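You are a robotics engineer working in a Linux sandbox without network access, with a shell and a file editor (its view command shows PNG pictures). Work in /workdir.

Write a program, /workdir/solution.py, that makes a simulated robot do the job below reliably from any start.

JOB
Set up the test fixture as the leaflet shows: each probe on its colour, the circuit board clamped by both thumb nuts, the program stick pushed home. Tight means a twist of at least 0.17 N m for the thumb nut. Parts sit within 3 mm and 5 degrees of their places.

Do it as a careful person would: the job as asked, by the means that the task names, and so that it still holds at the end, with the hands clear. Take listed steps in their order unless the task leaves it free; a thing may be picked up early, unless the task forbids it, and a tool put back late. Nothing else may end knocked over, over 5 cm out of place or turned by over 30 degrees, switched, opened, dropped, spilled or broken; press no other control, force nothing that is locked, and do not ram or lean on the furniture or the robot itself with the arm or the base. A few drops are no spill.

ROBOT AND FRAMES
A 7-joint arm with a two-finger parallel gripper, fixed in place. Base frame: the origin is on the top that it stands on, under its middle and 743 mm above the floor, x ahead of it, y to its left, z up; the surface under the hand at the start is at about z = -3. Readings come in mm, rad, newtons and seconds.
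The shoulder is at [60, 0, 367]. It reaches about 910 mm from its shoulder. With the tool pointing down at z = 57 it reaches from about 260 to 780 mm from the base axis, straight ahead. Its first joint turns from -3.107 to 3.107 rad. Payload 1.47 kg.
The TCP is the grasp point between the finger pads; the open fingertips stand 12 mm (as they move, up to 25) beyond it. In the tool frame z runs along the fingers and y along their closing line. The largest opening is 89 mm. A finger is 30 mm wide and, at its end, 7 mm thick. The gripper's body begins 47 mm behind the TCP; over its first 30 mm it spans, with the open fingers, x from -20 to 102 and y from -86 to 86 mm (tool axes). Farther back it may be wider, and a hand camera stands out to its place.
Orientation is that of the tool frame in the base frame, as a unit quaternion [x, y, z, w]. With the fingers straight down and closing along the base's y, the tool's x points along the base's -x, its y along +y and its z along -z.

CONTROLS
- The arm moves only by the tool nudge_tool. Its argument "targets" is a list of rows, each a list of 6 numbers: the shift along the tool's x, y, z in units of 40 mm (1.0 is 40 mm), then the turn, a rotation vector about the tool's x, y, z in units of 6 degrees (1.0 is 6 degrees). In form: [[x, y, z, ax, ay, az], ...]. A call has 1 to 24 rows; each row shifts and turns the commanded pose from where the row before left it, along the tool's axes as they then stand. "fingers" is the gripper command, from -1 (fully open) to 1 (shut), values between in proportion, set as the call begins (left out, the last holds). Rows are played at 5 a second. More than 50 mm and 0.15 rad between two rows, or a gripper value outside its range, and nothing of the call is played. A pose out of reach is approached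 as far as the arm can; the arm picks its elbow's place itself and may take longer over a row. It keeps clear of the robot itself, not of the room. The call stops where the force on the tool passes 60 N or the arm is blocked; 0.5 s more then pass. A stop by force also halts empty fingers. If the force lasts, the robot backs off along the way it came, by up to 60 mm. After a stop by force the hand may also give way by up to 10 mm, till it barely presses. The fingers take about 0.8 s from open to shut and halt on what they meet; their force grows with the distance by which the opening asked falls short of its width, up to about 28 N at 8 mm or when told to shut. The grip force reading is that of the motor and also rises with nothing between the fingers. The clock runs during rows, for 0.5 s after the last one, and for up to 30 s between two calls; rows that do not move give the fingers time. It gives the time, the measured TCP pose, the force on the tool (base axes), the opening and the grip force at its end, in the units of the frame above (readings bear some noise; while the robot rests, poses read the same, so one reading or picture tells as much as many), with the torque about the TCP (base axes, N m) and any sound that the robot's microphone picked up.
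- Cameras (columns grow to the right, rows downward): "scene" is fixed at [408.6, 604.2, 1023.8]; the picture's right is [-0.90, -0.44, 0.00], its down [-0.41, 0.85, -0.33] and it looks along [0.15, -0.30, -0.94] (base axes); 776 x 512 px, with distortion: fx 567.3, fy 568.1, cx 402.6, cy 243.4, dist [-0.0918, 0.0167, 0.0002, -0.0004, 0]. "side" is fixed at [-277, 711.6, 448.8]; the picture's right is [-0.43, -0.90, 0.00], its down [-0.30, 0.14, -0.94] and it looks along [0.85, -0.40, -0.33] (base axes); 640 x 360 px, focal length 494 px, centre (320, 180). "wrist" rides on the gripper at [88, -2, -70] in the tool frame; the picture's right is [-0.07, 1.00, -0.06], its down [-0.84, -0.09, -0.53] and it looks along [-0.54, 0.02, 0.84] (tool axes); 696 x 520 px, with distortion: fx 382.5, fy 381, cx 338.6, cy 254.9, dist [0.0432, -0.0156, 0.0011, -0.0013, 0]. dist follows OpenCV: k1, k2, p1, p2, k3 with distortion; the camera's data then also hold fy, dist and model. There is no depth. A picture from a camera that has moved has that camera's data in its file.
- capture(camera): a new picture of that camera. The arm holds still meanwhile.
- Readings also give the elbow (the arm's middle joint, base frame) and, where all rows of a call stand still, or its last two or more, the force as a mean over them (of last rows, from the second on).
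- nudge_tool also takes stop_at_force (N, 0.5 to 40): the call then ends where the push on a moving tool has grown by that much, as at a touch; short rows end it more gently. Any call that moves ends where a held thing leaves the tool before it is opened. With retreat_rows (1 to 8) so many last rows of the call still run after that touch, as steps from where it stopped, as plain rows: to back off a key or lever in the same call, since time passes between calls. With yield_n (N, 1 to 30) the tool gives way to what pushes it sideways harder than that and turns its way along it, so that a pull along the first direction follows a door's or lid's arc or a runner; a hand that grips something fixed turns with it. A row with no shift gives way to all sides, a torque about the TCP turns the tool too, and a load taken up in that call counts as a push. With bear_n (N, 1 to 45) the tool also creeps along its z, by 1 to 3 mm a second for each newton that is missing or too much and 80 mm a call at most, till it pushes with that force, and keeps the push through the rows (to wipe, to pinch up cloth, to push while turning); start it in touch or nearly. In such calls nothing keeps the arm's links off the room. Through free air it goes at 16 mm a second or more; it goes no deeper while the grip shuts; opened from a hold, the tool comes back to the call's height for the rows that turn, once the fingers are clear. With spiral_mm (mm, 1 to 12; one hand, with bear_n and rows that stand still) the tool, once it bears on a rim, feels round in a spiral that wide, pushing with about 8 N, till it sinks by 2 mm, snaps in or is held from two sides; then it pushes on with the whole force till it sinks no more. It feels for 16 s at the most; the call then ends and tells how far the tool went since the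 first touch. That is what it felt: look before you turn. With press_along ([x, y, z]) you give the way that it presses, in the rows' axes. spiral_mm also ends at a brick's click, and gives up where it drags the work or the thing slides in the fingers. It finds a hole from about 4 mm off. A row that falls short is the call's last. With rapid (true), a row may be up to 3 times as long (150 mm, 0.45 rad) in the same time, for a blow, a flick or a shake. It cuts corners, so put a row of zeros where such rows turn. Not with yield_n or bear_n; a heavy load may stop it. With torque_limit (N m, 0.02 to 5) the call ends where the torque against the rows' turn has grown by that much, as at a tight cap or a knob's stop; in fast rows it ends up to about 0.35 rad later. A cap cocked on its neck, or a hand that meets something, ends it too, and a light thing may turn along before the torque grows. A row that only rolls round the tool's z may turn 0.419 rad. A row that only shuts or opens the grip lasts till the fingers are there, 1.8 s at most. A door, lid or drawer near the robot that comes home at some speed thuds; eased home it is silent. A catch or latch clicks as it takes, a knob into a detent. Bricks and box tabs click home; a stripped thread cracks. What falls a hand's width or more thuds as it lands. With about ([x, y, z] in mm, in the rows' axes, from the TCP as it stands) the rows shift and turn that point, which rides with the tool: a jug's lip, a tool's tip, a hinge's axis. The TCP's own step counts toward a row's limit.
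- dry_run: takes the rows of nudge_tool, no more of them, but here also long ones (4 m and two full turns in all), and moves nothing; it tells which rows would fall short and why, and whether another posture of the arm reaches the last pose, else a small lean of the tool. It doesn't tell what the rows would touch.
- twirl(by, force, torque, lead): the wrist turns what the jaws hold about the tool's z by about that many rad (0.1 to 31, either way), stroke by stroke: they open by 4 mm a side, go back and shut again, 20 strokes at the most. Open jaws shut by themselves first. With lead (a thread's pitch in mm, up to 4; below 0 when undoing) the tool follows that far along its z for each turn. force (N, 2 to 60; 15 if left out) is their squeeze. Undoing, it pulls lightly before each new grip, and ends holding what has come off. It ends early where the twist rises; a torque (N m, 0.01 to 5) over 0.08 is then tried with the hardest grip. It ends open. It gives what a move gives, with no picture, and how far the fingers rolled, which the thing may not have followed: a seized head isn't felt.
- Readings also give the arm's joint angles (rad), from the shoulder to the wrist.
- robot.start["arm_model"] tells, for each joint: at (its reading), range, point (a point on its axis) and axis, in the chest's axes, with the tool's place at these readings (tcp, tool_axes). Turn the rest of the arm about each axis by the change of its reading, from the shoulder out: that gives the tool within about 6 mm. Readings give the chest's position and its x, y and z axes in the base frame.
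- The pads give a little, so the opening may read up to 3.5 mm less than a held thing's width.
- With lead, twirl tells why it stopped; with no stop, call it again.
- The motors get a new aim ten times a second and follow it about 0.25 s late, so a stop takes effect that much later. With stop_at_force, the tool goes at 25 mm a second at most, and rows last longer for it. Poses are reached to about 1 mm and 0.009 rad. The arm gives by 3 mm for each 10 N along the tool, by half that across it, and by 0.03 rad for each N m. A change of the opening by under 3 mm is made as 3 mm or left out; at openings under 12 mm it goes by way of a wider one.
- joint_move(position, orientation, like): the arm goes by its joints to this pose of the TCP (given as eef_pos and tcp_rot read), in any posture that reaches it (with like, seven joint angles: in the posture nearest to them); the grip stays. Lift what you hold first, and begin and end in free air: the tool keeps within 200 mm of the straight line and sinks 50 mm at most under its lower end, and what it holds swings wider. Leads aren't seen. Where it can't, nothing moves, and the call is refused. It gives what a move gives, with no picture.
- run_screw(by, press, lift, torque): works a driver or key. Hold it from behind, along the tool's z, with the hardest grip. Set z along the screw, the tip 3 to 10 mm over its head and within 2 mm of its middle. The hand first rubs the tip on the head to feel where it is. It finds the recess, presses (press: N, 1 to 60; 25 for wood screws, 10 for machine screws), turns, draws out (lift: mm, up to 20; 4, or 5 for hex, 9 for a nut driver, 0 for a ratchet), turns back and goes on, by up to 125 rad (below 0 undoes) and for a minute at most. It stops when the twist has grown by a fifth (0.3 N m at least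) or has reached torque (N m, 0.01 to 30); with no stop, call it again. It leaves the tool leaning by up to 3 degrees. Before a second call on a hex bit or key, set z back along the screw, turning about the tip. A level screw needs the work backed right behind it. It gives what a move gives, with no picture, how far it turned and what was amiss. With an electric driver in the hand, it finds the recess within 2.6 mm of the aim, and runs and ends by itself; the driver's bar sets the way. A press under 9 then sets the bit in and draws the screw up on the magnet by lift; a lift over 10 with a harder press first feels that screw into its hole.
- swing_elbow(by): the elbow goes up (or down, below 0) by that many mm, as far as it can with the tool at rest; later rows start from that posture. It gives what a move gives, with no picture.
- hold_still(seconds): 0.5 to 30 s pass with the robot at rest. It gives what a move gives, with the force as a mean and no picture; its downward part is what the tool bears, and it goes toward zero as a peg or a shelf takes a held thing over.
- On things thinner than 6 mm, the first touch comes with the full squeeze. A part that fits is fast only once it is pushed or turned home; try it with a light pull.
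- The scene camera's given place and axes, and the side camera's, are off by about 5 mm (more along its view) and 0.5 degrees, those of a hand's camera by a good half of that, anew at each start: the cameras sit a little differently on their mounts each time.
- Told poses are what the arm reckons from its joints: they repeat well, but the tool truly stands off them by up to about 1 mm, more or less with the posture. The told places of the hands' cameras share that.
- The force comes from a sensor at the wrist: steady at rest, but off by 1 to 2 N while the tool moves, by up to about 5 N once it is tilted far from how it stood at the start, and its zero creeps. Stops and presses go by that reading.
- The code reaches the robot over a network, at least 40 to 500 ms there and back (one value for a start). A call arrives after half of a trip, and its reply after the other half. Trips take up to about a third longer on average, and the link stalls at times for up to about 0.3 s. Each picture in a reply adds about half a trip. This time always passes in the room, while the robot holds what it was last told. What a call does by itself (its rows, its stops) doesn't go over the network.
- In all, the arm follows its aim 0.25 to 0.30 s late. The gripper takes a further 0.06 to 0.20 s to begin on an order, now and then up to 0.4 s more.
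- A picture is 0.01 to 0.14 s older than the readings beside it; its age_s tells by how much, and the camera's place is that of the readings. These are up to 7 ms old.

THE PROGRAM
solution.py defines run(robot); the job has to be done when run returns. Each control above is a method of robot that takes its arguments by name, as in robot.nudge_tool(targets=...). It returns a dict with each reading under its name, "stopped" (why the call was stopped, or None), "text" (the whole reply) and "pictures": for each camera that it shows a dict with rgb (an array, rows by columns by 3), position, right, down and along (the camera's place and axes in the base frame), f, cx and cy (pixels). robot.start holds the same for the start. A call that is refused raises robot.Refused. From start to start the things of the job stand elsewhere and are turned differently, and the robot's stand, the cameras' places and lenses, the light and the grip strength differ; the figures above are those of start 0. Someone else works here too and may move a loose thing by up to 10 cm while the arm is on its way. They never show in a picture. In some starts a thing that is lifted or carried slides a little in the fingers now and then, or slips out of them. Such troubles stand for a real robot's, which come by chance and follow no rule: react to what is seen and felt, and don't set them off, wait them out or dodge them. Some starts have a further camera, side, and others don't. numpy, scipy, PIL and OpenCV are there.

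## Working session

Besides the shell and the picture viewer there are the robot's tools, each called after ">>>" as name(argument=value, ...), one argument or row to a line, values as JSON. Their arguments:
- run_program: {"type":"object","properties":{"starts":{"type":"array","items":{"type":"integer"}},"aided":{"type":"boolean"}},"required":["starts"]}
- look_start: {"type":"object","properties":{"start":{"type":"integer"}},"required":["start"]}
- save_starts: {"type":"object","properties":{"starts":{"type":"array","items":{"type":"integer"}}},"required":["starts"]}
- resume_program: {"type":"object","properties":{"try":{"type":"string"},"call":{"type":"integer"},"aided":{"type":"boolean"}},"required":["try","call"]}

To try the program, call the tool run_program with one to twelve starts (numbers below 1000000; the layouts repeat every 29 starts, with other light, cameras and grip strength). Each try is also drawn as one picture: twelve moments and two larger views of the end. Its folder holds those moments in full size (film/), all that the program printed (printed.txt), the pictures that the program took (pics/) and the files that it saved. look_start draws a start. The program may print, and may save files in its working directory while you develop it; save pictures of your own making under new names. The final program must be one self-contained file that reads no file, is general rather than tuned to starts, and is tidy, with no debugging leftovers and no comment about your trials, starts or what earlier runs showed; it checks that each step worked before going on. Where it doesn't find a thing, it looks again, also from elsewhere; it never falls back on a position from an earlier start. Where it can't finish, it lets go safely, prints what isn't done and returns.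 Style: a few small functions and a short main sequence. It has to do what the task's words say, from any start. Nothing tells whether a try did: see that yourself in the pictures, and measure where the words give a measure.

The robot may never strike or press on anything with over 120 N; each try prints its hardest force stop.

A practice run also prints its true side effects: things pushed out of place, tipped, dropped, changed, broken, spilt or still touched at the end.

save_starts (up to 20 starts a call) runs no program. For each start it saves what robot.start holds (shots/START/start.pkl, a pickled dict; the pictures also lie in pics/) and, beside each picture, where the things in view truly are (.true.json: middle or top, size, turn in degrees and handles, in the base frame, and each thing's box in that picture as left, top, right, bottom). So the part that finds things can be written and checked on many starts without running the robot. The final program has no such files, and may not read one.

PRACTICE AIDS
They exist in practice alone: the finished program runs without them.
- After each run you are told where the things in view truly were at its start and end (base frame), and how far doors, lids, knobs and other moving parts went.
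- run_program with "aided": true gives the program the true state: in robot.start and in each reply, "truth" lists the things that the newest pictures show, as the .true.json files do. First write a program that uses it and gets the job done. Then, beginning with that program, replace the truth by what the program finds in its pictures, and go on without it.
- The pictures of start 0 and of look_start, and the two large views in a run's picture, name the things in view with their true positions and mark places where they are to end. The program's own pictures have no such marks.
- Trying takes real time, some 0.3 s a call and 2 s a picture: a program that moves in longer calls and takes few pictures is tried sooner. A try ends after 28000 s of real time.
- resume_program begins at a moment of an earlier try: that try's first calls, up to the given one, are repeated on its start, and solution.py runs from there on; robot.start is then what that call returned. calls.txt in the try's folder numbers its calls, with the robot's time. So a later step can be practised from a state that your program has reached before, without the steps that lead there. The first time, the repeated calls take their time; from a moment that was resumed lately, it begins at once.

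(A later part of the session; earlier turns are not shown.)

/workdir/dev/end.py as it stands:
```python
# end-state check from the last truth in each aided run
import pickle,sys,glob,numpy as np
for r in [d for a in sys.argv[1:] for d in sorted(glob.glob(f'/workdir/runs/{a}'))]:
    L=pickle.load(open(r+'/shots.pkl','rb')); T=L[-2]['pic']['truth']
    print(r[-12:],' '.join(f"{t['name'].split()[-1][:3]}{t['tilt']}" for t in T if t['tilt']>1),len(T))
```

>>> run_program(
  starts=[21,58,61,62,63,65,67,82],
  aided=true,
)

```text
start 21: the program ran to its end; ended at 1366 s after 884 calls; force stops 0; side effects: none; picture: runs/039_start21/film.png
truly, at the start (base frame, mm): red probe middle [617.0, -442.0, 21.0], turned 150.0 degrees; yellow probe middle [685.0, -437.0, 21.0], turned 167.0 degrees; blue probe middle [652.0, -405.0, 21.0], turned -134.0 degrees; blue probe middle [584.0, -410.0, 21.0], turned 153.0 degrees; red probe middle [718.0, -469.0, 21.0], turned 77.0 degrees; yellow probe middle [683.0, -505.0, 21.0], turned -178.0 degrees; locating pin middle [618.0, -374.0, 25.0], turned 136.0 degrees; locating pin middle [650.0, -473.0, 25.0], turned 0.0 degrees; spacer sleeve middle [495.0, -189.0, 0.0], turned 146.0 degrees; spacer sleeve middle [371.0, -167.0, 11.0], turned 162.0 degrees; carrier plate middle [537.0, -554.0, 18.0], turned 162.0 degrees; circuit board middle [194.0, -237.0, 22.0], turned -114.0 degrees; clamp bridge middle [194.0, -327.0, 17.0], turned 136.0 degrees; thumb nut middle [459.0, -253.0, 11.0], turned -51.0 degrees; thumb nut middle [418.0, -190.0, 11.0], turned 104.0 degrees; program stick middle [433.0, -142.0, 10.0], turned 14.0 degrees
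truly, at the end (base frame, mm): red probe middle [387.0, -413.0, 31.0], turned 139.0 degrees; yellow probe middle [367.0, -394.0, 31.0], turned 20.0 degrees; blue probe middle [408.0, -391.0, 31.0], turned -113.0 degrees; blue probe middle [346.0, -375.0, 31.0], turned -129.0 degrees; red probe middle [387.0, -373.0, 31.0], turned 80.0 degrees; yellow probe middle [367.0, -353.0, 31.0], turned 34.0 degrees; locating pin middle [424.0, -403.0, 35.0], turned -164.0 degrees; locating pin middle [337.0, -358.0, 35.0], turned -19.0 degrees; spacer sleeve middle [327.0, -336.0, 35.0], turned 88.0 degrees; spacer sleeve middle [426.0, -430.0, 35.0], turned 124.0 degrees; carrier plate middle [376.0, -383.0, 44.0], turned 137.0 degrees; circuit board middle [377.0, -383.0, 53.0], turned 136.0 degrees; clamp bridge middle [376.0, -384.0, 61.0], turned 136.0 degrees; thumb nut middle [426.0, -430.0, 82.0], turned 41.0 degrees; thumb nut middle [328.0, -336.0, 81.0], turned 29.0 degrees; program stick middle [368.0, -302.0, 40.0], turned -44.0 degrees
The fixture is set up.
real 2572 cpu 164 MB 474

start 58: the program ran to its end; ended at 1552 s after 876 calls; force stops 0; side effects: none; picture: runs/039_start58/film.png
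truly, at the start (base frame, mm): red probe middle [725.0, 288.0, 27.0], turned -102.0 degrees; yellow probe middle [771.0, 293.0, 27.0], turned 66.0 degrees; blue probe middle [680.0, 282.0, 27.0], turned -173.0 degrees; blue probe middle [686.0, 233.0, 27.0], turned -173.0 degrees; red probe middle [777.0, 244.0, 27.0], turned -173.0 degrees; yellow probe middle [736.0, 212.0, 25.0], turned -157.0 degrees; locating pin middle [634.0, 277.0, 31.0], turned -173.0 degrees; locating pin middle [640.0, 227.0, 31.0], turned -173.0 degrees; spacer sleeve middle [337.0, 67.0, 16.0], turned -67.0 degrees; spacer sleeve middle [340.0, 194.0, 16.0], turned -127.0 degrees; carrier plate middle [728.0, 103.0, 24.0], turned 15.0 degrees; circuit board middle [259.0, 35.0, 28.0], turned -141.0 degrees; clamp bridge middle [253.0, 119.0, 22.0], turned 12.0 degrees; thumb nut middle [401.0, 252.0, 17.0], turned -36.0 degrees; thumb nut middle [343.0, 263.0, 17.0], turned -124.0 degrees; program stick middle [246.0, 168.0, 15.0], turned 164.0 degrees
truly, at the end (base frame, mm): red probe middle [519.0, 73.0, 37.0], turned -120.0 degrees; yellow probe middle [460.0, 96.0, 37.0], turned 47.0 degrees; blue probe middle [515.0, 103.0, 37.0], turned -175.0 degrees; blue probe middle [463.0, 66.0, 37.0], turned 147.0 degrees; red probe middle [487.0, 99.0, 37.0], turned -174.0 degrees; yellow probe middle [491.0, 70.0, 37.0], turned -127.0 degrees; locating pin middle [535.0, 109.0, 41.0], turned -119.0 degrees; locating pin middle [445.0, 69.0, 41.0], turned 149.0 degrees; spacer sleeve middle [422.0, 76.0, 40.0], turned -123.0 degrees; spacer sleeve middle [557.0, 93.0, 40.0], turned -172.0 degrees; carrier plate middle [490.0, 84.0, 50.0], turned -173.0 degrees; circuit board middle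 [490.0, 83.0, 58.0], turned -173.0 degrees; clamp bridge middle [489.0, 84.0, 67.0], turned 7.0 degrees; thumb nut middle [557.0, 93.0, 87.0], turned 59.0 degrees; thumb nut middle [422.0, 76.0, 87.0], turned -123.0 degrees; program stick middle [422.0, 129.0, 46.0], turned 7.0 degrees
Setback: the clamp bridge is not where it was seen
The fixture is set up.
real 2600 cpu 161 MB 557

start 61: the program ran to its end; ended at 1565 s after 853 calls; force stops 0; side effects: none; picture: runs/039_start61/film.png
truly, at the start (base frame, mm): red probe middle [743.0, 297.0, 27.0], turned -14.0 degrees; yellow probe middle [697.0, 297.0, 27.0], turned -7.0 degrees; blue probe middle [697.0, 247.0, 27.0], turned -91.0 degrees; blue probe middle [789.0, 297.0, 27.0], turned 55.0 degrees; red probe middle [789.0, 247.0, 27.0], turned -150.0 degrees; yellow probe middle [743.0, 247.0, 27.0], turned 9.0 degrees; locating pin middle [651.0, 297.0, 31.0], turned -57.0 degrees; locating pin middle [651.0, 247.0, 31.0], turned 132.0 degrees; spacer sleeve middle [511.0, 298.0, 16.0], turned -135.0 degrees; spacer sleeve middle [344.0, 237.0, 16.0], turned 92.0 degrees; carrier plate middle [716.0, 109.0, 24.0], turned -11.0 degrees; circuit board middle [262.0, 104.0, 28.0], turned -153.0 degrees; clamp bridge middle [259.0, 183.0, 22.0], turned 4.0 degrees; thumb nut middle [433.0, 322.0, 17.0], turned 60.0 degrees; thumb nut middle [367.0, 294.0, 17.0], turned 146.0 degrees; program stick middle [238.0, 240.0, 15.0], turned -136.0 degrees
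truly, at the end (base frame, mm): red probe middle [512.0, 109.0, 37.0], turned -25.0 degrees; yellow probe middle [484.0, 109.0, 37.0], turned 6.0 degrees; blue probe middle [457.0, 109.0, 37.0], turned 3.0 degrees; blue probe middle [513.0, 139.0, 37.0], turned 74.0 degrees; red probe middle [484.0, 138.0, 37.0], turned -145.0 degrees; yellow probe middle [457.0, 139.0, 37.0], turned 6.0 degrees; locating pin middle [438.0, 115.0, 41.0], turned -103.0 degrees; locating pin middle [532.0, 142.0, 41.0], turned 179.0 degrees; spacer sleeve middle [416.0, 124.0, 40.0], turned -175.0 degrees; spacer sleeve middle [552.0, 123.0, 40.0], turned 33.0 degrees; carrier plate middle [485.0, 123.0, 50.0], turned -180.0 degrees; circuit board middle [485.0, 123.0, 58.0], turned 180.0 degrees; clamp bridge middle [484.0, 124.0, 67.0], turned 0.0 degrees; thumb nut middle [416.0, 124.0, 87.0], turned 85.0 degrees; thumb nut middle [552.0, 124.0, 87.0], turned -133.0 degrees; program stick middle [422.0, 177.0, 46.0], turned 0.0 degrees
Setback: there is no clear way for the arm
The fixture is set up.
real 2592 cpu 167 MB 502

start 62: the program ran to its end; ended at 1349 s after 878 calls; force stops 0; side effects: none; picture: runs/039_start62/film.png
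truly, at the start (base frame, mm): red probe middle [713.0, 190.0, 22.0], turned -52.0 degrees; yellow probe middle [803.0, 254.0, 21.0], turned 126.0 degrees; blue probe middle [718.0, 240.0, 22.0], turned 174.0 degrees; blue probe middle [675.0, 266.0, 21.0], turned 113.0 degrees; red probe middle [667.0, 195.0, 22.0], turned -75.0 degrees; yellow probe middle [759.0, 186.0, 22.0], turned -54.0 degrees; locating pin middle [804.0, 181.0, 26.0], turned 142.0 degrees; locating pin middle [763.0, 236.0, 26.0], turned -165.0 degrees; spacer sleeve middle [591.0, 267.0, 11.0], turned 11.0 degrees; spacer sleeve middle [368.0, 72.0, 11.0], turned -90.0 degrees; carrier plate middle [727.0, 52.0, 19.0], turned -170.0 degrees; circuit board middle [263.0, 83.0, 23.0], turned 51.0 degrees; clamp bridge middle [302.0, 205.0, 17.0], turned 157.0 degrees; thumb nut middle [472.0, 294.0, 12.0], turned 95.0 degrees; thumb nut middle [425.0, 281.0, 12.0], turned -15.0 degrees; program stick middle [295.0, 311.0, 10.0], turned -24.0 degrees
truly, at the end (base frame, mm): red probe middle [515.0, 70.0, 32.0], turned -64.0 degrees; yellow probe middle [488.0, 73.0, 32.0], turned 134.0 degrees; blue probe middle [518.0, 100.0, 32.0], turned 175.0 degrees; blue probe middle [460.0, 75.0, 32.0], turned 150.0 degrees; red probe middle [491.0, 102.0, 32.0], turned -76.0 degrees; yellow probe middle [463.0, 105.0, 32.0], turned -76.0 degrees; locating pin middle [442.0, 82.0, 36.0], turned -81.0 degrees; locating pin middle [539.0, 102.0, 36.0], turned 52.0 degrees; spacer sleeve middle [557.0, 81.0, 35.0], turned -42.0 degrees; spacer sleeve middle [422.0, 93.0, 35.0], turned -101.0 degrees; carrier plate middle [489.0, 87.0, 45.0], turned 175.0 degrees; circuit board middle [489.0,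 87.0, 53.0], turned 175.0 degrees; clamp bridge middle [490.0, 87.0, 62.0], turned 175.0 degrees; thumb nut middle [421.0, 93.0, 82.0], turned 110.0 degrees; thumb nut middle [557.0, 81.0, 82.0], turned 73.0 degrees; program stick middle [432.0, 145.0, 41.0], turned -5.0 degrees
Setback: there is no clear way for the arm
The fixture is set up.
real 2514 cpu 147 MB 473

start 63: the program ran to its end; ended at 1621 s after 1006 calls; force stops 0; side effects: none; picture: runs/039_start63/film.png
truly, at the start (base frame, mm): red probe middle [505.0, 448.0, 27.0], turned 108.0 degrees; yellow probe middle [541.0, 477.0, 27.0], turned 84.0 degrees; blue probe middle [612.0, 536.0, 27.0], turned 150.0 degrees; blue probe middle [537.0, 409.0, 27.0], turned 165.0 degrees; red probe middle [576.0, 506.0, 27.0], turned -112.0 degrees; yellow probe middle [644.0, 497.0, 27.0], turned -39.0 degrees; locating pin middle [608.0, 468.0, 31.0], turned -47.0 degrees; locating pin middle [573.0, 439.0, 31.0], turned -86.0 degrees; spacer sleeve middle [404.0, 336.0, 16.0], turned 127.0 degrees; spacer sleeve middle [456.0, 43.0, 5.0], turned 32.0 degrees; carrier plate middle [671.0, 347.0, 24.0], turned -134.0 degrees; circuit board middle [319.0, 43.0, 27.0], turned -141.0 degrees; clamp bridge middle [256.0, 119.0, 22.0], turned 29.0 degrees; thumb nut middle [331.0, 275.0, 17.0], turned 149.0 degrees; thumb nut middle [284.0, 212.0, 17.0], turned -154.0 degrees; program stick middle [258.0, 173.0, 15.0], turned 112.0 degrees
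truly, at the end (base frame, mm): red probe middle [516.0, 210.0, 37.0], turned 82.0 degrees; yellow probe middle [494.0, 193.0, 37.0], turned 111.0 degrees; blue probe middle [499.0, 234.0, 37.0], turned 126.0 degrees; blue probe middle [472.0, 177.0, 36.0], turned -175.0 degrees; red probe middle [476.0, 217.0, 37.0], turned -125.0 degrees; yellow probe middle [453.0, 201.0, 37.0], turned 178.0 degrees; locating pin middle [454.0, 170.0, 41.0], turned 66.0 degrees; locating pin middle [512.0, 249.0, 41.0], turned -20.0 degrees; spacer sleeve middle [539.0, 246.0, 40.0], turned 104.0 degrees; spacer sleeve middle [431.0, 164.0, 40.0], turned -66.0 degrees; carrier plate middle [485.0, 205.0, 49.0], turned -143.0 degrees; circuit board middle [486.0, 205.0, 58.0], turned -143.0 degrees; clamp bridge middle [485.0, 205.0, 66.0], turned 37.0 degrees; thumb nut middle [430.0, 164.0, 87.0], turned 123.0 degrees; thumb nut middle [539.0, 246.0, 87.0], turned -56.0 degrees; program stick middle [404.0, 210.0, 46.0], turned 36.0 degrees
Setback: the hand met something on its way down
Setback: there is no clear way for the arm
Setback: the spacer sleeve is not where it was seen
The fixture is set up.
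real 3124 cpu 271 MB 524

start 65: the program ran to its end; ended at 1460 s after 923 calls; force stops 0; side effects: none; picture: runs/039_start65/film.png
truly, at the start (base frame, mm): red probe middle [694.0, 175.0, 27.0], turned -14.0 degrees; yellow probe middle [786.0, 167.0, 27.0], turned 175.0 degrees; blue probe middle [832.0, 163.0, 27.0], turned 60.0 degrees; blue probe middle [736.0, 121.0, 27.0], turned 175.0 degrees; red probe middle [740.0, 171.0, 27.0], turned 84.0 degrees; yellow probe middle [695.0, 103.0, 27.0], turned 61.0 degrees; locating pin middle [827.0, 113.0, 32.0], turned 146.0 degrees; locating pin middle [781.0, 117.0, 32.0], turned 5.0 degrees; spacer sleeve middle [484.0, 213.0, 17.0], turned -79.0 degrees; spacer sleeve middle [446.0, -50.0, 17.0], turned -99.0 degrees; carrier plate middle [751.0, -15.0, 25.0], turned -168.0 degrees; circuit board middle [273.0, 28.0, 28.0], turned 6.0 degrees; clamp bridge middle [281.0, 112.0, 23.0], turned -10.0 degrees; thumb nut middle [385.0, 209.0, 18.0], turned 39.0 degrees; thumb nut middle [389.0, 149.0, 18.0], turned 43.0 degrees; program stick middle [302.0, 237.0, 16.0], turned -151.0 degrees
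truly, at the end (base frame, mm): red probe middle [539.0, -1.0, 37.0], turned -18.0 degrees; yellow probe middle [485.0, 32.0, 37.0], turned 34.0 degrees; blue probe middle [540.0, 29.0, 37.0], turned 82.0 degrees; blue probe middle [483.0, 2.0, 37.0], turned 99.0 degrees; red probe middle [512.0, 30.0, 37.0], turned 86.0 degrees; yellow probe middle [510.0, 0.0, 37.0], turned 86.0 degrees; locating pin middle [465.0, 9.0, 42.0], turned 113.0 degrees; locating pin middle [561.0, 32.0, 42.0], turned -125.0 degrees; spacer sleeve middle [580.0, 12.0, 41.0], turned -129.0 degrees; spacer sleeve middle [444.0, 19.0, 41.0], turned 3.0 degrees; carrier plate middle [512.0, 16.0, 50.0], turned 177.0 degrees; circuit board middle [512.0, 15.0, 59.0], turned 177.0 degrees; clamp bridge middle [512.0, 15.0, 67.0], turned -3.0 degrees; thumb nut middle [444.0, 19.0, 88.0], turned 45.0 degrees; thumb nut middle [580.0, 12.0, 88.0], turned 139.0 degrees; program stick middle [453.0, 72.0, 47.0], turned -3.0 degrees
The fixture is set up.
real 2576 cpu 130 MB 471

start 67: the program ran to its end; ended at 1621 s after 991 calls; force stops 0; side effects: none; picture: runs/039_start67/film.png
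truly, at the start (base frame, mm): red probe middle [393.0, -131.0, 29.0], turned -105.0 degrees; yellow probe middle [368.0, -233.0, 29.0], turned -12.0 degrees; blue probe middle [424.0, -97.0, 29.0], turned -125.0 degrees; blue probe middle [399.0, -199.0, 29.0], turned 58.0 degrees; red probe middle [430.0, -165.0, 29.0], turned -173.0 degrees; yellow probe middle [479.0, -116.0, 28.0], turned 47.0 degrees; locating pin middle [362.0, -165.0, 33.0], turned 0.0 degrees; locating pin middle [331.0, -199.0, 33.0], turned -121.0 degrees; spacer sleeve middle [619.0, 88.0, 18.0], turned -43.0 degrees; spacer sleeve middle [448.0, 269.0, 8.0], turned 39.0 degrees; carrier plate middle [283.0, -55.0, 26.0], turned 16.0 degrees; circuit board middle [575.0, 292.0, 30.0], turned -92.0 degrees; clamp bridge middle [660.0, 239.0, 24.0], turned -117.0 degrees; thumb nut middle [637.0, 29.0, 19.0], turned 143.0 degrees; thumb nut middle [671.0, 152.0, 19.0], turned -10.0 degrees; program stick middle [730.0, 143.0, 17.0], turned -60.0 degrees
truly, at the end (base frame, mm): red probe middle [409.0, 95.0, 39.0], turned -54.0 degrees; blue probe middle [432.0, 76.0, 39.0], turned -44.0 degrees; blue probe middle [446.0, 138.0, 39.0], turned 159.0 degrees; red probe middle [450.0, 97.0, 39.0], turned -129.0 degrees; yellow probe middle [428.0, 117.0, 39.0], turned 149.0 degrees; locating pin middle [462.0, 148.0, 43.0], turned 33.0 degrees; locating pin middle [422.0, 58.0, 43.0], turned -146.0 degrees; spacer sleeve middle [394.0, 55.0, 42.0], turned -43.0 degrees; spacer sleeve middle [483.0, 158.0, 42.0], turned 130.0 degrees; carrier plate middle [438.0, 107.0, 52.0], turned 49.0 degrees; circuit board middle [438.0, 107.0, 60.0], turned 49.0 degrees; clamp bridge middle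 [439.0, 107.0, 69.0], turned -131.0 degrees; thumb nut middle [483.0, 158.0, 89.0], turned -164.0 degrees; thumb nut middle [395.0, 55.0, 89.0], turned 112.0 degrees; program stick middle [520.0, 118.0, 48.0], turned -131.0 degrees; fixture base middle [449.0, 98.0, 53.0], turned 49.0 degrees
Setback: the hand met something on its way down
Setback: the hand met something on its way down
Setback: the spacer sleeve did not come up freely
Setback: the hand met something on its way down
The fixture is set up.
real 3205 cpu 304 MB 500

start 82: the program ran to its end; ended at 1272 s after 816 calls; force stops 0; side effects: none; picture: runs/039_start82/film.png
truly, at the start (base frame, mm): red probe middle [2.0, -449.0, 25.0], turned 171.0 degrees; yellow probe middle [139.0, -465.0, 25.0], turned -55.0 degrees; blue probe middle [48.0, -454.0, 25.0], turned 56.0 degrees; blue probe middle [99.0, -410.0, 25.0], turned -7.0 degrees; red probe middle [8.0, -399.0, 25.0], turned -7.0 degrees; yellow probe middle [54.0, -404.0, 25.0], turned -7.0 degrees; locating pin middle [93.0, -459.0, 29.0], turned -30.0 degrees; locating pin middle [144.0, -392.0, 29.0], turned 38.0 degrees; spacer sleeve middle [470.0, -534.0, 14.0], turned 115.0 degrees; spacer sleeve middle [285.0, -503.0, 14.0], turned -168.0 degrees; carrier plate middle [96.0, -269.0, 22.0], turned -12.0 degrees; circuit board middle [560.0, -318.0, 26.0], turned -7.0 degrees; clamp bridge middle [550.0, -407.0, 20.0], turned -162.0 degrees; thumb nut middle [339.0, -491.0, 15.0], turned 159.0 degrees; thumb nut middle [420.0, -526.0, 15.0], turned 74.0 degrees; program stick middle [447.0, -473.0, 13.0], turned -127.0 degrees
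truly, at the end (base frame, mm): red probe middle [319.0, -326.0, 35.0], turned -142.0 degrees; yellow probe middle [323.0, -296.0, 35.0], turned -125.0 degrees; blue probe middle [351.0, -299.0, 35.0], turned 156.0 degrees; blue probe middle [292.0, -323.0, 35.0], turned 106.0 degrees; red probe middle [295.0, -293.0, 35.0], turned 64.0 degrees; yellow probe middle [348.0, -329.0, 35.0], turned -98.0 degrees; locating pin middle [368.0, -307.0, 39.0], turned 32.0 degrees; locating pin middle [271.0, -325.0, 39.0], turned -7.0 degrees; spacer sleeve middle [389.0, -318.0, 38.0], turned 136.0 degrees; spacer sleeve middle [254.0, -303.0, 38.0], turned -155.0 degrees; carrier plate middle [322.0, -310.0, 48.0], turned -6.0 degrees; circuit board middle [321.0, -311.0, 56.0], turned -6.0 degrees; clamp bridge middle [321.0, -310.0, 65.0], turned 174.0 degrees; thumb nut middle [389.0, -318.0, 85.0], turned -150.0 degrees; thumb nut middle [253.0, -304.0, 85.0], turned 165.0 degrees; program stick middle [377.0, -370.0, 44.0], turned 174.0 degrees
The fixture is set up.
real 2326 cpu 148 MB 465
```

```bash
cd /workdir; cat dev/lg.py; python dev/lg.py '039*' | cut -c1-420; python dev/end.py '039*' | cut -c1-200
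```

```text
import sys,re,glob
# brief log: only steps with something unusual
for r in [d for a in sys.argv[1:] for d in sorted(glob.glob(f'/workdir/runs/{a}'))]:
    print('##',r.split('/')[-1]); seen={}
    L=open(f'{r}/log.txt').read().split('\n')
    for i,l in enumerate(L):
        P=l.split(' | '); keep=[]
        for p in P[1:]:
            v=[float(x) for x in re.findall(r'-?\d+\.?\d*',p)]; w=p.split()[0]; odd=True
            if w in('seen','inspect'): odd=max(map(abs,v[:3]))>2 or max(map(abs,v[3:6]))>8 or v[6]<.40
            elif w=='grip': odd=max(map(abs,v[1:4]))>5
            elif w=='hold': odd=v[13]>v[6]+.06 or v[13]<.3; p='hold %.2f>%.2f'%(v[6],v[13])+str(v[7:13]).replace(',','')
            elif w=='fixture': odd=max(map(abs,v[:4]))>1.5 or v[4]<.45
            elif w=='place': odd='inf' in p or v[0]>8
            elif w in('press','down'): odd=v[5]>9
            elif w=='weight': odd=v[0]<-3.5
            elif w=='nut': odd=max(map(abs,v[:2]))>3 or v[3]<.35
            elif w=='home': odd=max(map(abs,v[:3]))>2
            elif w=='pull': odd=v[3]>-5
            elif w=='refused': odd=False
            elif w=='swung': odd='refused' not in p
            elif w=='deeper': odd=False
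            elif w=='twirl': odd=v[0] not in (19.2,14.38); p='tw'+p.split()[1]+('T' if 'twist at the wrist' in p else ' '.join(p.split()[2:]))
            if odd: keep.append(p)
        if keep or '!!' in l or (i+1<len(L) and '!!' in L[i+1]):
            k=re.sub(r'[-\d.]+','',' '.join([P[0]]+keep)); seen[k]=seen.get(k,0)+1
            if seen[k]<3: print(' | '.join([P[0]]+keep)[:400])
## 039_start21
[78] == carrier plate 1.51 True 601.20 | spiral (-2.4 0.5 -1.5) | inspect (2.1 1.3 -0.2 0 0 0.7) 0.72 | fixture (1.8 1 -0.3 0.1) 0.37
[84] == clamp bridge 17.81 False 679.10 | hold 0.39>0.60[-0.3 0.0 0.8 0.5 0.6 -0.1]
[99] == thumb nut 0.22 True 789.10 | tw19.02 | tw14.56
[110] == thumb nut 0.20 True 1001.30 | tw2.13T | tw1.13T | tw0.37T | tw0.19T
[122] == program stick 12.85 True 1296.70 | hold 0.43>0.56[0.0 -0.6 -0.1 0.2 5.3 -0.1] | press (0.8 0.2 9.4) (-3.3 3 18.8) | heard snap | spiral (-0.6 0.8 2) | press (0.1 0.9 0.4) (-1.7 2.9 15.6)
## 039_start58
[18] == red probe 1.99 True 81.70 | hold 0.36>0.44[0.0 0.6 -0.1 0.4 -1.4 0.1]
[54] == locating pin 4.07 True 454.40 | hold 0.40>0.47[0.0 0.3 -0.3 -1.3 3.0 -0.1]
[60] == locating pin 6.02 True 514.70 | hold 0.33>0.41[-0.1 0.3 -0.8 -0.4 0.6 -0.2]
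[72] == spacer sleeve 1.33 True 628.10 | spiral (0.7 0.5 1.3)
[84] == circuit board 7.00 True 752.50 | grip 51.90 (-1.3 1.9 6.6)
[90] == clamp bridge 0.96 True 805.50 | seen (3.2 6.2 -1.1 0 0 -0.4) 0.18 0.15 | seen (-1.4 4.4 2.5 -4.3 7.6 -0.4) 0.21 0.09
[92] !! the clamp bridge is not where it was seen
[114] == thumb nut 0.21 True 974.10 | tw19.02 | tw14.56
[122] == thumb nut 0.21 True 1179.10 | tw2.55T | tw0.72T | tw0.02T
[133] == program stick 14.66 True 1467.20 | hold 0.46>0.53[0.7 0.6 -0.3 -0.2 1.6 0.1] | fixture (-0.2 1.8 0.6 0.2) 0.59 | heard snap | press (-0.8 0.9 1.9) (-1.4 1.6 13.6) | inspect (-1.9 -0.6 -2.7 0 0 3.2) 0.58
## 039_start61
[90] == clamp bridge 0.14 True 803.60 | spiral (-1 0.5 1.2)
[96] == thumb nut 0.21 True 866.10 | pull 0.00 (4.6 -1.7 -4.5) | tw19.02 | tw14.56
[104] == thumb nut 0.23 True 1074.60 | tw1.87T | tw0.65T | tw0.00T
[118] == program stick 11.20 True 1430.90
[119] !! there is no clear way for the arm
[119] == program stick 15.46 True 1445.30 | hold 0.60>0.70[-0.9 -0.3 0.2 0.1 0.9 0.2] | heard snap | press (0.2 -0.1 -0.7) (-1.2 -1.5 16.8)
## 039_start62
[102] == thumb nut 0.21 True 777.80 | tw19.02 | tw14.56
[110] == thumb nut 0.23 True 975.20 | inspect (0.3 2.2 -0.2 0 0 0) 0.56 | tw1.87T | tw0.65T | tw0.02T
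[121] == program stick 14.71 True 1250.20
[122] !! there is no clear way for the arm
[122] == program stick 15.17 True 1262.50 | hold 0.30>0.54[0.1 0.3 0.0 -0.1 4.0 0.4] | heard snap | press (-0.1 -0.1 0.6) (-2.6 -0.4 15.9)
## 039_start63
[18] == red probe 0.53 True 67.20 | press (0 0.2 9.3) (-3.9 -1.2 10.4) | spiral (-0.2 -0.4 -0.3)
[66] == spacer sleeve 1.18 True 505.90 | press (0.9 -0.3 46.1) (-3.5 -0.7 10.2) | spiral (0.7 0.8 1)
[72] == spacer sleeve 19.87 True 566.80 | met (-0.2 -1 1.2) (-0.1 0 0.5) (-7 -2 -2) stopped in row 6: the force on the tool  (0.3 0.5 -0.1 2.4 -1.4 0.4 -0.5)
[74] !! the hand met something on its way down
[74] == spacer sleeve 20.92 False 613.60 | hold 0.57>0.66[0.2 0.0 0.0 0.1 3.1 0.1]
[77] == spacer sleeve 14.04 True 673.40
[78] !! there is no clear way for the arm
[78] == spacer sleeve 16.76 True 710.00 | seen (1.9 1.7 -1 -1.4 0 0) 0.19 0.12 | seen (0.5 1.8 -6 5.8 22.5 19.9) 0.26 0.14
[80] !! the spacer sleeve is not where it was seen
[114] == clamp bridge 0.04 True 967.00 | press (0.4 -0.1 3.7) (-0.4 0.3 9.2) | spiral (-1.7 -1.9 1.1) | press (-1.2 -1.6 0.6) (-0.5 -1 11.2) | inspect (2.4 1.3 0 0 0 -3) 0.61 | fixture (2.5 1.6 -0.1 -2.9) 0.64
[120] == thumb nut 0.20 True 1050.50 | tw19.02 | tw14.56
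[128] == thumb nut 0.32 True 1250.20 | tw1.87T | tw0.52T | tw0.00T
[139] == program stick 13.22 True 1513.70 | press (-0.5 0.6 5.5) (-3.1 0.2 20.2) | heard snap | inspect (-1.6 -2.7 -2.5 0 0 0.4) 0.55
## 039_start65
[69] == spacer sleeve 1.21 True 548.90 | spiral (-0.2 -0.6 1.6) | press (0.7 -0.6 0.6) (-3.1 0 12)
[81] == carrier plate 0.79 True 677.50 | press (0.5 -0.1 31.9) (-1.4 0.3 9.6) | spiral (-2.3 -2.8 0) | inspect (2 2.3 -0.1 0 0 1.9) 0.66 | fixture (1.4 2.7 -0.2 2.1) 0.36
[93] == clamp bridge 0.11 True 808.10 | hold 0.36>0.72[-0.2 -0.1 2.9 0.2 -0.1 0.1] | press (0.1 -1 7.4) (-0.9 -1 10.5) | spiral (-1.4 -0.3 0.5)
[99] == thumb nut 0.23 True 871.90 | tw19.02 | tw14.56
[107] == thumb nut 0.21 True 1076.90 | tw1.87T | tw0.65T | tw0.02T
[118] == program stick 13.03 True 1364.20 | heard snap | press (0.5 0.6 1.3) (-0.9 1.1 15.2)
## 039_start67
[18] == secure yellow probe 0.52 | hold 0.09>0.38[0.0 0.0 6.5 16.9 9.4 -0.2] | press (0.3 -0.7 5.9) (-2.5 1.1 10.1) | spiral (-3.9 0.4 1.1)
[57] == locating pin 4.09 True 388.60 | grip 11.80 (-1.8 1.5 9.6)
[63] == locating pin 5.68 True 441.20 | met (-0.1 0.4 1.1) (0.1 -0.4 0.4) (-3 2 -1) stopped in row 6: the force on the tool  (-0.5 0.3 0 2.7 0 0.1 0.1)
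[65] !! the hand met something on its way down
[65] == locating pin 5.99 True 457.40 | inspect (1.3 -0.4 2.1 0 0 0) 0.53
[77] == spacer sleeve 20.72 False 551.60 | met (-0.7 0.2 0.4) (0 -0.5 0.3) (-1 1 0) stopped in row 13: the force on the tool (0.4 0.7 0.1 2.1 0.5 0.5 0.9)
[79] !! the hand met something on its way down
[79] == spacer sleeve 22.59 False 594.80 | seen (-0.1 -0.1 0.5 -1.2 -1.8 9.5) 0.55 0.55 | grip 16.60 (2.2 3.1 7.9) | lift 16.60 (-0.3 0.2 -0.2) None
[81] !! the spacer sleeve did not come up freely
[84] == spacer sleeve 12.81 True 721.90 | seen (2.5 0.5 -0.9 0.6 -0.1 0) 0.61 0.67 | spiral (1 0.1 9.1)
[96] == circuit board 5.62 True 861.20 | press (0.3 0 4.9) (-2.1 -1.3 9.6)
[108] == thumb nut 0.22 True 951.20 | tw18.50 | tw15.08
[116] == thumb nut 0.26 True 1149.70 | tw1.85T | nut (-2.6 -3.7 0) 0.50 | tw0.45T | nut (-6.2 -0.3 0) 0.50 | tw0.02T
[127] == program stick 25.96 True 1425.10 | seen (2.2 1.6 -0.7 0.3 0 0) 0.67 0.69 | met (-0.5 -0.2 3.4) (-0.5 -0.1 0.2) (-9 8 -6) stopped in row 5: the force on the tool  (-0.1 1.1 0.1 1.8 -0.6 -0.7 0.1)
[129] == program stick 29.07 False 1465.40 | hold 0.41>0.54[-0.1 0.3 -1.0 0.2 0.5 -6.8]
[132] == program stick 11.49 True 1522.70 | seen (2.1 0.9 -1.5 -0.3 0 0) 0.62 0.73 | hold 0.51>0.58[0.8 -0.3 0.9 0.3 -7.6 -0.2] | fixture (-4.8 2.8 0.2 1.8) 0.56 | press (0.4 0.3 7.4) (-3.8 -1.8 20.3) | inspect (-1.6 0.1 0.9 -3.5 8.1 1.8) 0.54 | heard snap | home (-0.6 -0.9 3.9) (-6.4 -1.9 17)
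## 039_start82
[18] == secure locating pin 0.52 | hold 0.32>0.44[0.0 0.2 0.2 -6.3 -2.7 0.5] | spiral (0 2.2 0.9)
[81] == carrier plate 0.98 True 586.80 | spiral (-2.4 0.3 0.1) | inspect (-2.2 0.3 -0.4 0 0 0.5) 0.74 | fixture (-3 -0.2 -0.5 0.4) 0.42
[93] == clamp bridge 0.25 True 693.90 | hold 0.56>0.69[-0.3 -0.1 -0.7 -0.2 -0.4 0.1]
[107] == thumb nut 0.20 True 933.40 | tw1.89T | tw1.01T | tw0.02T
[118] == program stick 14.08 True 1209.90 | heard snap | press (0.3 -0.7 0.8) (-1.6 -0.7 12.4) | inspect (-2.4 -0.4 -0.8 0 0 1.6) 0.62
/039_start21 sti2 16
/039_start58  16
/039_start61  16
/039_start62 sti2 16
/039_start63 sle180 16
/039_start65  16
/039_start67 sti2 16
/039_start82  16
```

View /workdir/runs/039_start67/film.png

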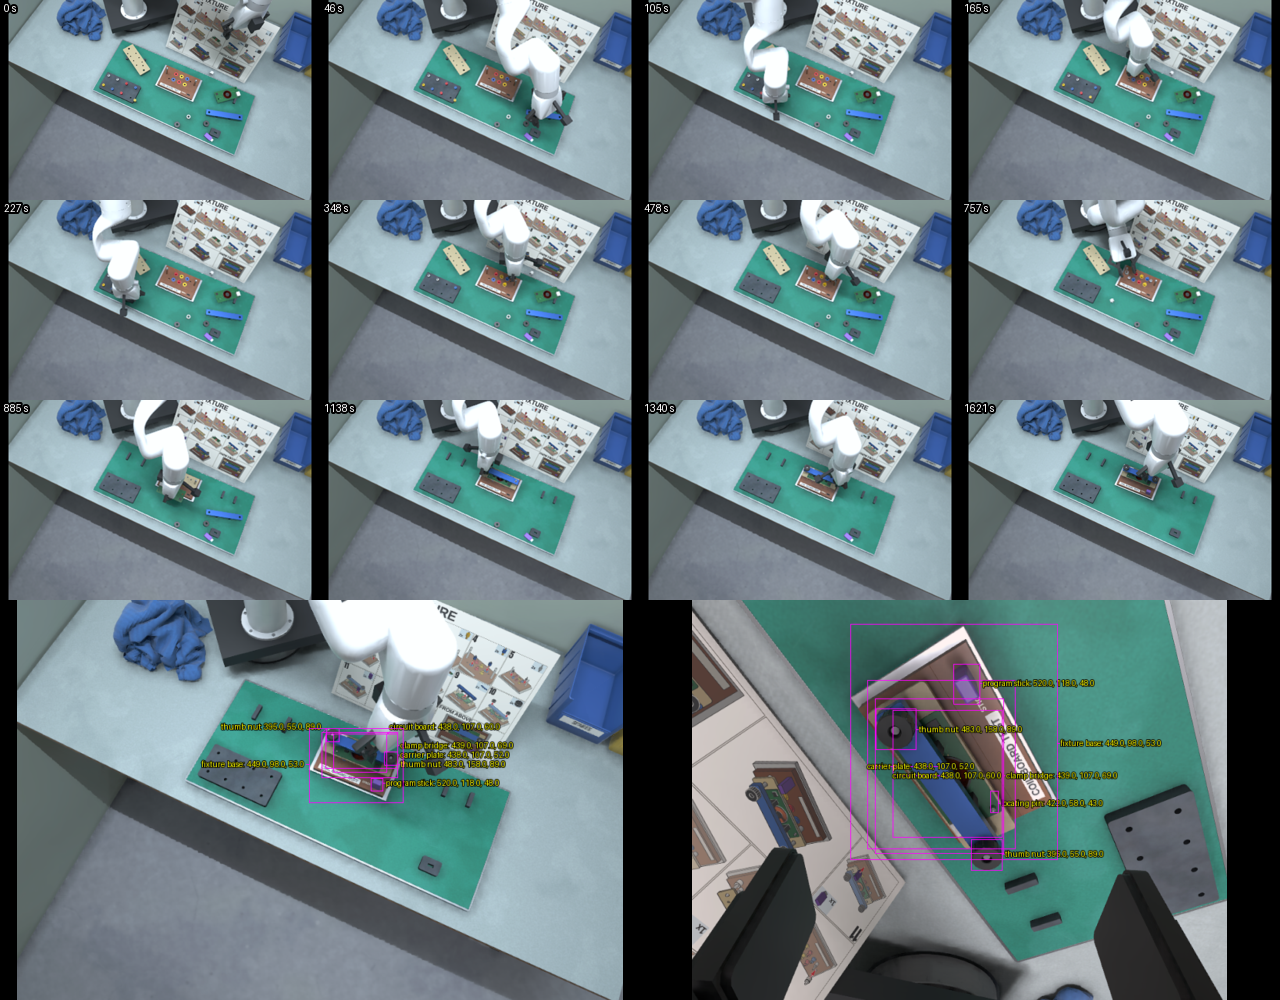

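```bash
cd /workdir && cat src/30_vision.py; cat dev/names.py dev/end.py; ls runs/039_start67 runs/039_start67/film; ls runs/039_start67/pics | head -5; ls runs/039_start67/pics | wc -l
```

```text
# ---------------------------------------------------------------- pictures

def fingertip(width):
    """How far the fingertips stand beyond the TCP at this opening."""
    return np.sqrt(54.7 ** 2 - (width / 2 - 9) ** 2) - 29.7


def finger_solids(width):
    """The stepped fingers in the tool's frame."""
    tip = fingertip(width)
    steps = [(30, 7, 0, 39), (23, 14, 7, 39), (32, 26, 39, 62)]
    return [Solid(rectangle(wide, thick, 0, side * (width + thick) / 2), tip - far, tip - near)
            for wide, thick, near, far in steps for side in (-1, 1)]


def sample(image, pixels):
    flat = pixels.reshape(-1, pixels.shape[-2], 2).astype(np.float32)
    values = cv2.remap(image, flat, None, cv2.INTER_LINEAR, borderMode=cv2.BORDER_REPLICATE)
    return values.reshape(pixels.shape[:-1] + image.shape[2:])


def edge_field(tones, knee):
    """Edge strength from 0 to 1 as a vector at twice the angle of the edge's normal."""
    dx = cv2.Scharr(tones, cv2.CV_32F, 1, 0, scale=1 / 32)
    dy = cv2.Scharr(tones, cv2.CV_32F, 0, 1, scale=1 / 32)
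    xx, yy, xy = (dx * dx).sum(2), (dy * dy).sum(2), (dx * dy).sum(2)
    return np.dstack([xx - yy, 2 * xy]) / (xx + yy + knee * np.sqrt(xx + yy) + 0.1)[..., None]


def doubled(normals):
    x, y = normals[..., 0], normals[..., 1]
    return np.stack([x * x - y * y, 2 * x * y], -1)


class View:
    """An undistorted picture with its camera's pose and, from the wrist, the hand's."""

    def __init__(self, picture, correction=np.eye(4), mount=None, width=0.0, white=(1, 1, 1)):
        self.white = np.float32(white)
        self.focus = np.array([picture["f"], picture.get("fy", picture["f"])])
        self.centre = np.array([picture["cx"], picture["cy"]])
        self.size = np.array(picture["rgb"].shape[1::-1])
        self.lens = np.vstack([np.c_[np.diag(self.focus), self.centre], UP])
        source, _ = cv2.initUndistortRectifyMap(
            self.lens, np.array(picture.get("dist", [0.0] * 5), float), None, self.lens,
            tuple(self.size.tolist()), cv2.CV_32FC2)
        self.rgb = cv2.remap(np.ascontiguousarray(picture["rgb"], np.uint8), source, None,
                             cv2.INTER_CUBIC, borderMode=cv2.BORDER_REPLICATE)
        self.framed = np.pad(((source > 3) & (source < self.size - 4)).all(2)[3:-3, 3:-3], 3).astype(np.uint8)
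        axes = np.c_[picture["right"], picture["down"], picture["along"]]
        self.told = twist(np.r_[picture["position"], Rotation.from_matrix(axes).as_rotvec(degrees=True)])
        self.eye = self.told @ correction
        self.tool = None if mount is None else self.told @ inv(mount)
        self.fingers = [] if mount is None else finger_solids(width)
        self.load = []      # the shape and pose of what the hand holds

    def bare(self):
        """This view with the held part no longer counted as hiding anything."""
        view = copy.copy(self)
        view.load = []
        return view

    @cached_property
    def smooth(self):
        return cv2.GaussianBlur(self.rgb / self.white, (0, 0), 0.7)

    @cached_property
    def tones(self):
        """The picture with its dark tones spread out."""
        return 16 * np.sqrt(self.smooth + 4)

    @cached_property
    def field(self):
        return cv2.GaussianBlur(edge_field(self.tones, 5), (0, 0), 0.8)

    @cached_property
    def open_area(self):
        """The pixels that the fingers leave free."""
        mask = self.framed.copy()
        for solid in self.fingers:
            corners = self.project(carry(self.tool, solid.corners))
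            cv2.fillConvexPoly(mask, cv2.convexHull(corners.astype(np.int32)), 0)
        return cv2.erode(mask, np.ones((9, 9), np.uint8))

    def project(self, points):
        local = (points - self.eye[:3, 3]) @ self.eye[:3, :3]
        return local[..., :2] / np.maximum(local[..., 2:], 1) * self.focus + self.centre

    def ground(self, pixels, height):
        """Where the rays through the pixels meet a level plane."""
        rays = np.c_[(pixels - self.centre) / self.focus, np.ones(len(pixels))] @ self.eye[:3, :3].T
        return self.eye[:3, 3] + rays * (height - self.eye[2, 3]) / np.minimum(rays[:, 2:], -0.01)

    def outline(self, shape, place, others=()):
        """The visible edge points of a shape (in its frame) and their normals in the picture."""
        points, tangents = shape.edges(carry(inv(place), self.eye[:3, 3]))
        world = carry(place, points)
        pixels = self.project(world)
        shown = sample(self.framed, pixels) > 0
        low, high = pixels.min(0, initial=np.inf), pixels.max(0, initial=-np.inf)
        others = [*others, *self.load]
        boxes = [self.project(carry(at, other.corners)) for other, at in others]
        for solids, at in [(self.fingers, self.tool)] + [
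                (other.solids, at) for (other, at), box in zip(others, boxes)
                if (box.min(0) < high).all() and (box.max(0) > low).all()]:
            for solid in solids:
                shown &= ~solid.hides(carry(inv(at), world), carry(inv(at), self.eye[:3, 3]), 0.3)
        along = unit(self.project(carry(place, points + 0.1 * tangents)) - pixels)
        return points[shown], along[shown, ::-1] * [1, -1]

    def nearest_edges(self, pixels, normals, reach):
        """The edge that each pixel finds along its normal, and a weight for its strength."""
        steps = np.arange(-reach - 1, reach + 1.01, 0.25)
        profile = sample(self.tones, pixels + steps[:, None, None] * normals)
        slope, steps = norm(profile[8:] - profile[:-8], axis=2) / 2, steps[4:-4]
        peaks = slope * (slope >= ndimage.maximum_filter1d(slope, 5, axis=0))
        peaks[[0, -1]] = 0
        best = (np.sqrt(peaks) * np.exp(-(steps[:, None] / reach) ** 2)).argmax(0)
        strength = peaks[best, np.arange(len(pixels))]
        return pixels + steps[best, None] * normals, strength ** 2 / (strength ** 2 + 9)


def agreement(views, outlines, places):
    """How well the pictures' edges bear out an outline at each of several poses, up to 1."""
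    total, count = np.zeros(len(places)), 0
    for view, (points, normals) in zip(views, outlines):
        if len(points):
            found = sample(view.field, view.project(carry(places, points)))
            total += (found * doubled(normals)).sum((1, 2))
            count += len(points)
    return total / max(count, 25)


def varied(place, steps, axes):
    """A pose shifted and turned about its own origin, along the axes of another frame."""
    frame = shifted(axes, place[:3, 3] - axes[:3, 3])
    return frame @ twist(steps) @ inv(frame) @ place


def search(shape, views, place, spread, axes=np.eye(4), others=(), rounds=4, tries=700):
    """The best of many random poses round a guess, in narrowing rounds."""
    random = np.random.default_rng(0)
    for level in range(rounds):
        outlines = [view.outline(shape, place, others) for view in views]
        steps = random.normal(size=(tries, 6)) * spread * 0.55 ** level
        steps[0] = 0
        places = varied(place, steps, axes)
        scores = np.concatenate([agreement(views, outlines, some) for some in np.array_split(places, 1 + tries // 800)])
        place = places[scores.argmax()]
    return place, scores.max()


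def refine(shape, views, place_in, spread, others=(), reaches=(4, 3, 2, 2)):
    """The parameters that lay a shape, posed by place_in(parameters, view), on the edges."""
    spread = np.asarray(spread, float)
    scaled = np.zeros(len(spread))

    def misfit(trial):
        return np.concatenate([0.5 * trial] + [
            weights * ((view.project(carry(place_in(trial * spread, view), points)) - found) * normals).sum(1)
            for view, points, normals, found, weights in matches])

    for reach in reaches:
        matches = []
        for view in views:
            place = place_in(scaled * spread, view)
            points, normals = view.outline(shape, place, others)
            if len(points):
                pixels = view.project(carry(place, points))
                found, weights = view.nearest_edges(pixels, normals, reach)
                weights = weights / (1 + (norm(found - pixels, axis=1) * 3 / reach) ** 2)
                matches.append((view, points, normals, found, 0.6 * np.sqrt(weights)))
        here = misfit(scaled)
        slopes = np.array([misfit(scaled + 0.01 * step) - here for step in np.eye(len(spread))]).T / 0.01
        scaled = scaled - np.linalg.lstsq(slopes, here, rcond=None)[0]
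    return scaled * spread


def fit(shape, views, place, spread, axes=np.eye(4), others=()):
    """A pose that is right within a few pixels made exact, and its agreement."""
    step = refine(shape, views, lambda trial, _: varied(place, trial, axes), spread, others)
    place = varied(place, step, axes)
    return place, agreement(views, [view.outline(shape, place, others) for view in views], place[None])[0]


class Chart:
    """A level grid, x to the right and y downward, on which pictures are laid out."""

    def __init__(self, frame, low, high, cell=1.0):
        self.frame, self.low, self.cell = frame, np.array(low, float), cell
        self.ticks = [np.arange(a, b, cell) for a, b in zip(low, high)]

    @cached_property
    def cells(self):
        return np.dstack(np.meshgrid(*self.ticks))

    def index(self, points):
        return (points[..., :2] - self.low) / self.cell

    def heights(self, bodies):
        """For each cell, the top of the highest body there."""
        tops = np.full([len(ticks) for ticks in self.ticks[::-1]], TABLE, np.float32)
        solids = [carry(inv(self.frame) @ place, solid.corners) for shape, place in bodies for solid in shape.solids]
        for corners in sorted(solids, key=lambda points: points[:, 2].max()):
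            hull = cv2.convexHull(np.rint(8 * self.index(corners)).astype(np.int32))
            cv2.fillConvexPoly(tops, hull, corners[:, 2].max(), shift=3)
        return tops

    def layer(self, view, image, height):
        """One view's image as it falls on a plane, and where it is valid."""
        plane = (inv(view.eye) @ self.frame @ pose([*self.low, height]))[:3, [0, 1, 3]] * [self.cell, self.cell, 1]
        image, valid = (cv2.warpPerspective(source, view.lens @ plane, self.cells.shape[1::-1],
                                            flags=cv2.INTER_LINEAR | cv2.WARP_INVERSE_MAP,
                                            borderMode=cv2.BORDER_REPLICATE) for source in (image, view.open_area))
        return image, (valid > 0) & (self.index(self.cells) @ plane[2, :2] + plane[2, 2] > 0)

    def edges(self, views, height):
        """The edges that the views agree on at this height."""
        total, count = 0, 0
        for view in views:
            tones, valid = self.layer(view, view.tones, height)
            total, count = total + edge_field(tones, 5) * valid[..., None], count + valid
        return (total / np.maximum(count, 1.3)[..., None]).astype(np.float32)

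    def match(self, edges, points, tangents, headings):
        """For each cell, the best agreement of an outline centred there, and its heading."""
        half = int(norm(points, axis=1).max() / self.cell) + 2
        best, turn = np.full(edges.shape[:2], -1.0), np.zeros(edges.shape[:2])
        for heading in headings:
            at = np.rint(carry(pose(heading=heading), points) / self.cell).astype(int) + half
            kernel = np.zeros((2 * half + 1, 2 * half + 1, 2), np.float32)
            np.add.at(kernel, (at[:, 1], at[:, 0]), -doubled(carry(pose(heading=heading), tangents)))
            score = sum(cv2.filter2D(edges[..., k], -1, kernel[..., k] / len(points),
                                     borderType=cv2.BORDER_CONSTANT) for k in (0, 1))
            turn[score > best] = heading
            best = np.maximum(best, score)
        return best, turn


import ast,builtins,symtable,sys
src=open('/workdir/solution.py').read(); top=symtable.symtable(src,'s','exec')
defined={s.get_name() for s in top.get_symbols() if s.is_assigned() or s.is_imported() or s.is_namespace()}; used=set()
def walk(t):
    for s in t.get_symbols():
        if s.is_referenced() and (s.is_global() or t is top):
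            used.add(s.get_name())
            if s.get_name() not in defined and not hasattr(builtins,s.get_name()): print('undefined',t.get_name(),s.get_name())
    for c in t.get_children(): walk(c)
walk(top); print('unused',sorted(n for n in defined-used if n[0]!='_'))
tree=ast.parse(src); attrs={n.attr for n in ast.walk(tree) if isinstance(n,ast.Attribute) and isinstance(n.ctx,ast.Load)}
print('unused methods',[f.name for c in tree.body if isinstance(c,ast.ClassDef) for f in c.body if isinstance(f,ast.FunctionDef) and f.name[0]!='_' and f.name not in attrs])
# end-state check from the last truth in each aided run
import pickle,sys,glob,numpy as np
for r in [d for a in sys.argv[1:] for d in sorted(glob.glob(f'/workdir/runs/{a}'))]:
    L=pickle.load(open(r+'/shots.pkl','rb')); T=L[-2]['pic']['truth']
    print(r[-12:],' '.join(f"{t['name'].split()[-1][:3]}{t['tilt']}" for t in T if t['tilt']>1),len(T))
runs/039_start67:
calls.txt
film
film.png
log.txt
pics
printed.txt
shots.pkl
solution.py
states.pkl

runs/039_start67/film:
00_0s.png
01_46s.png
02_105s.png
03_165s.png
04_227s.png
05_348s.png
06_478s.png
07_757s.png
08_885s.png
09_1138s.png
10_1340s.png
11_1621s.png
000_scene.json
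000_scene.png
000_side.json
000_side.png
000_wrist.json
284
```

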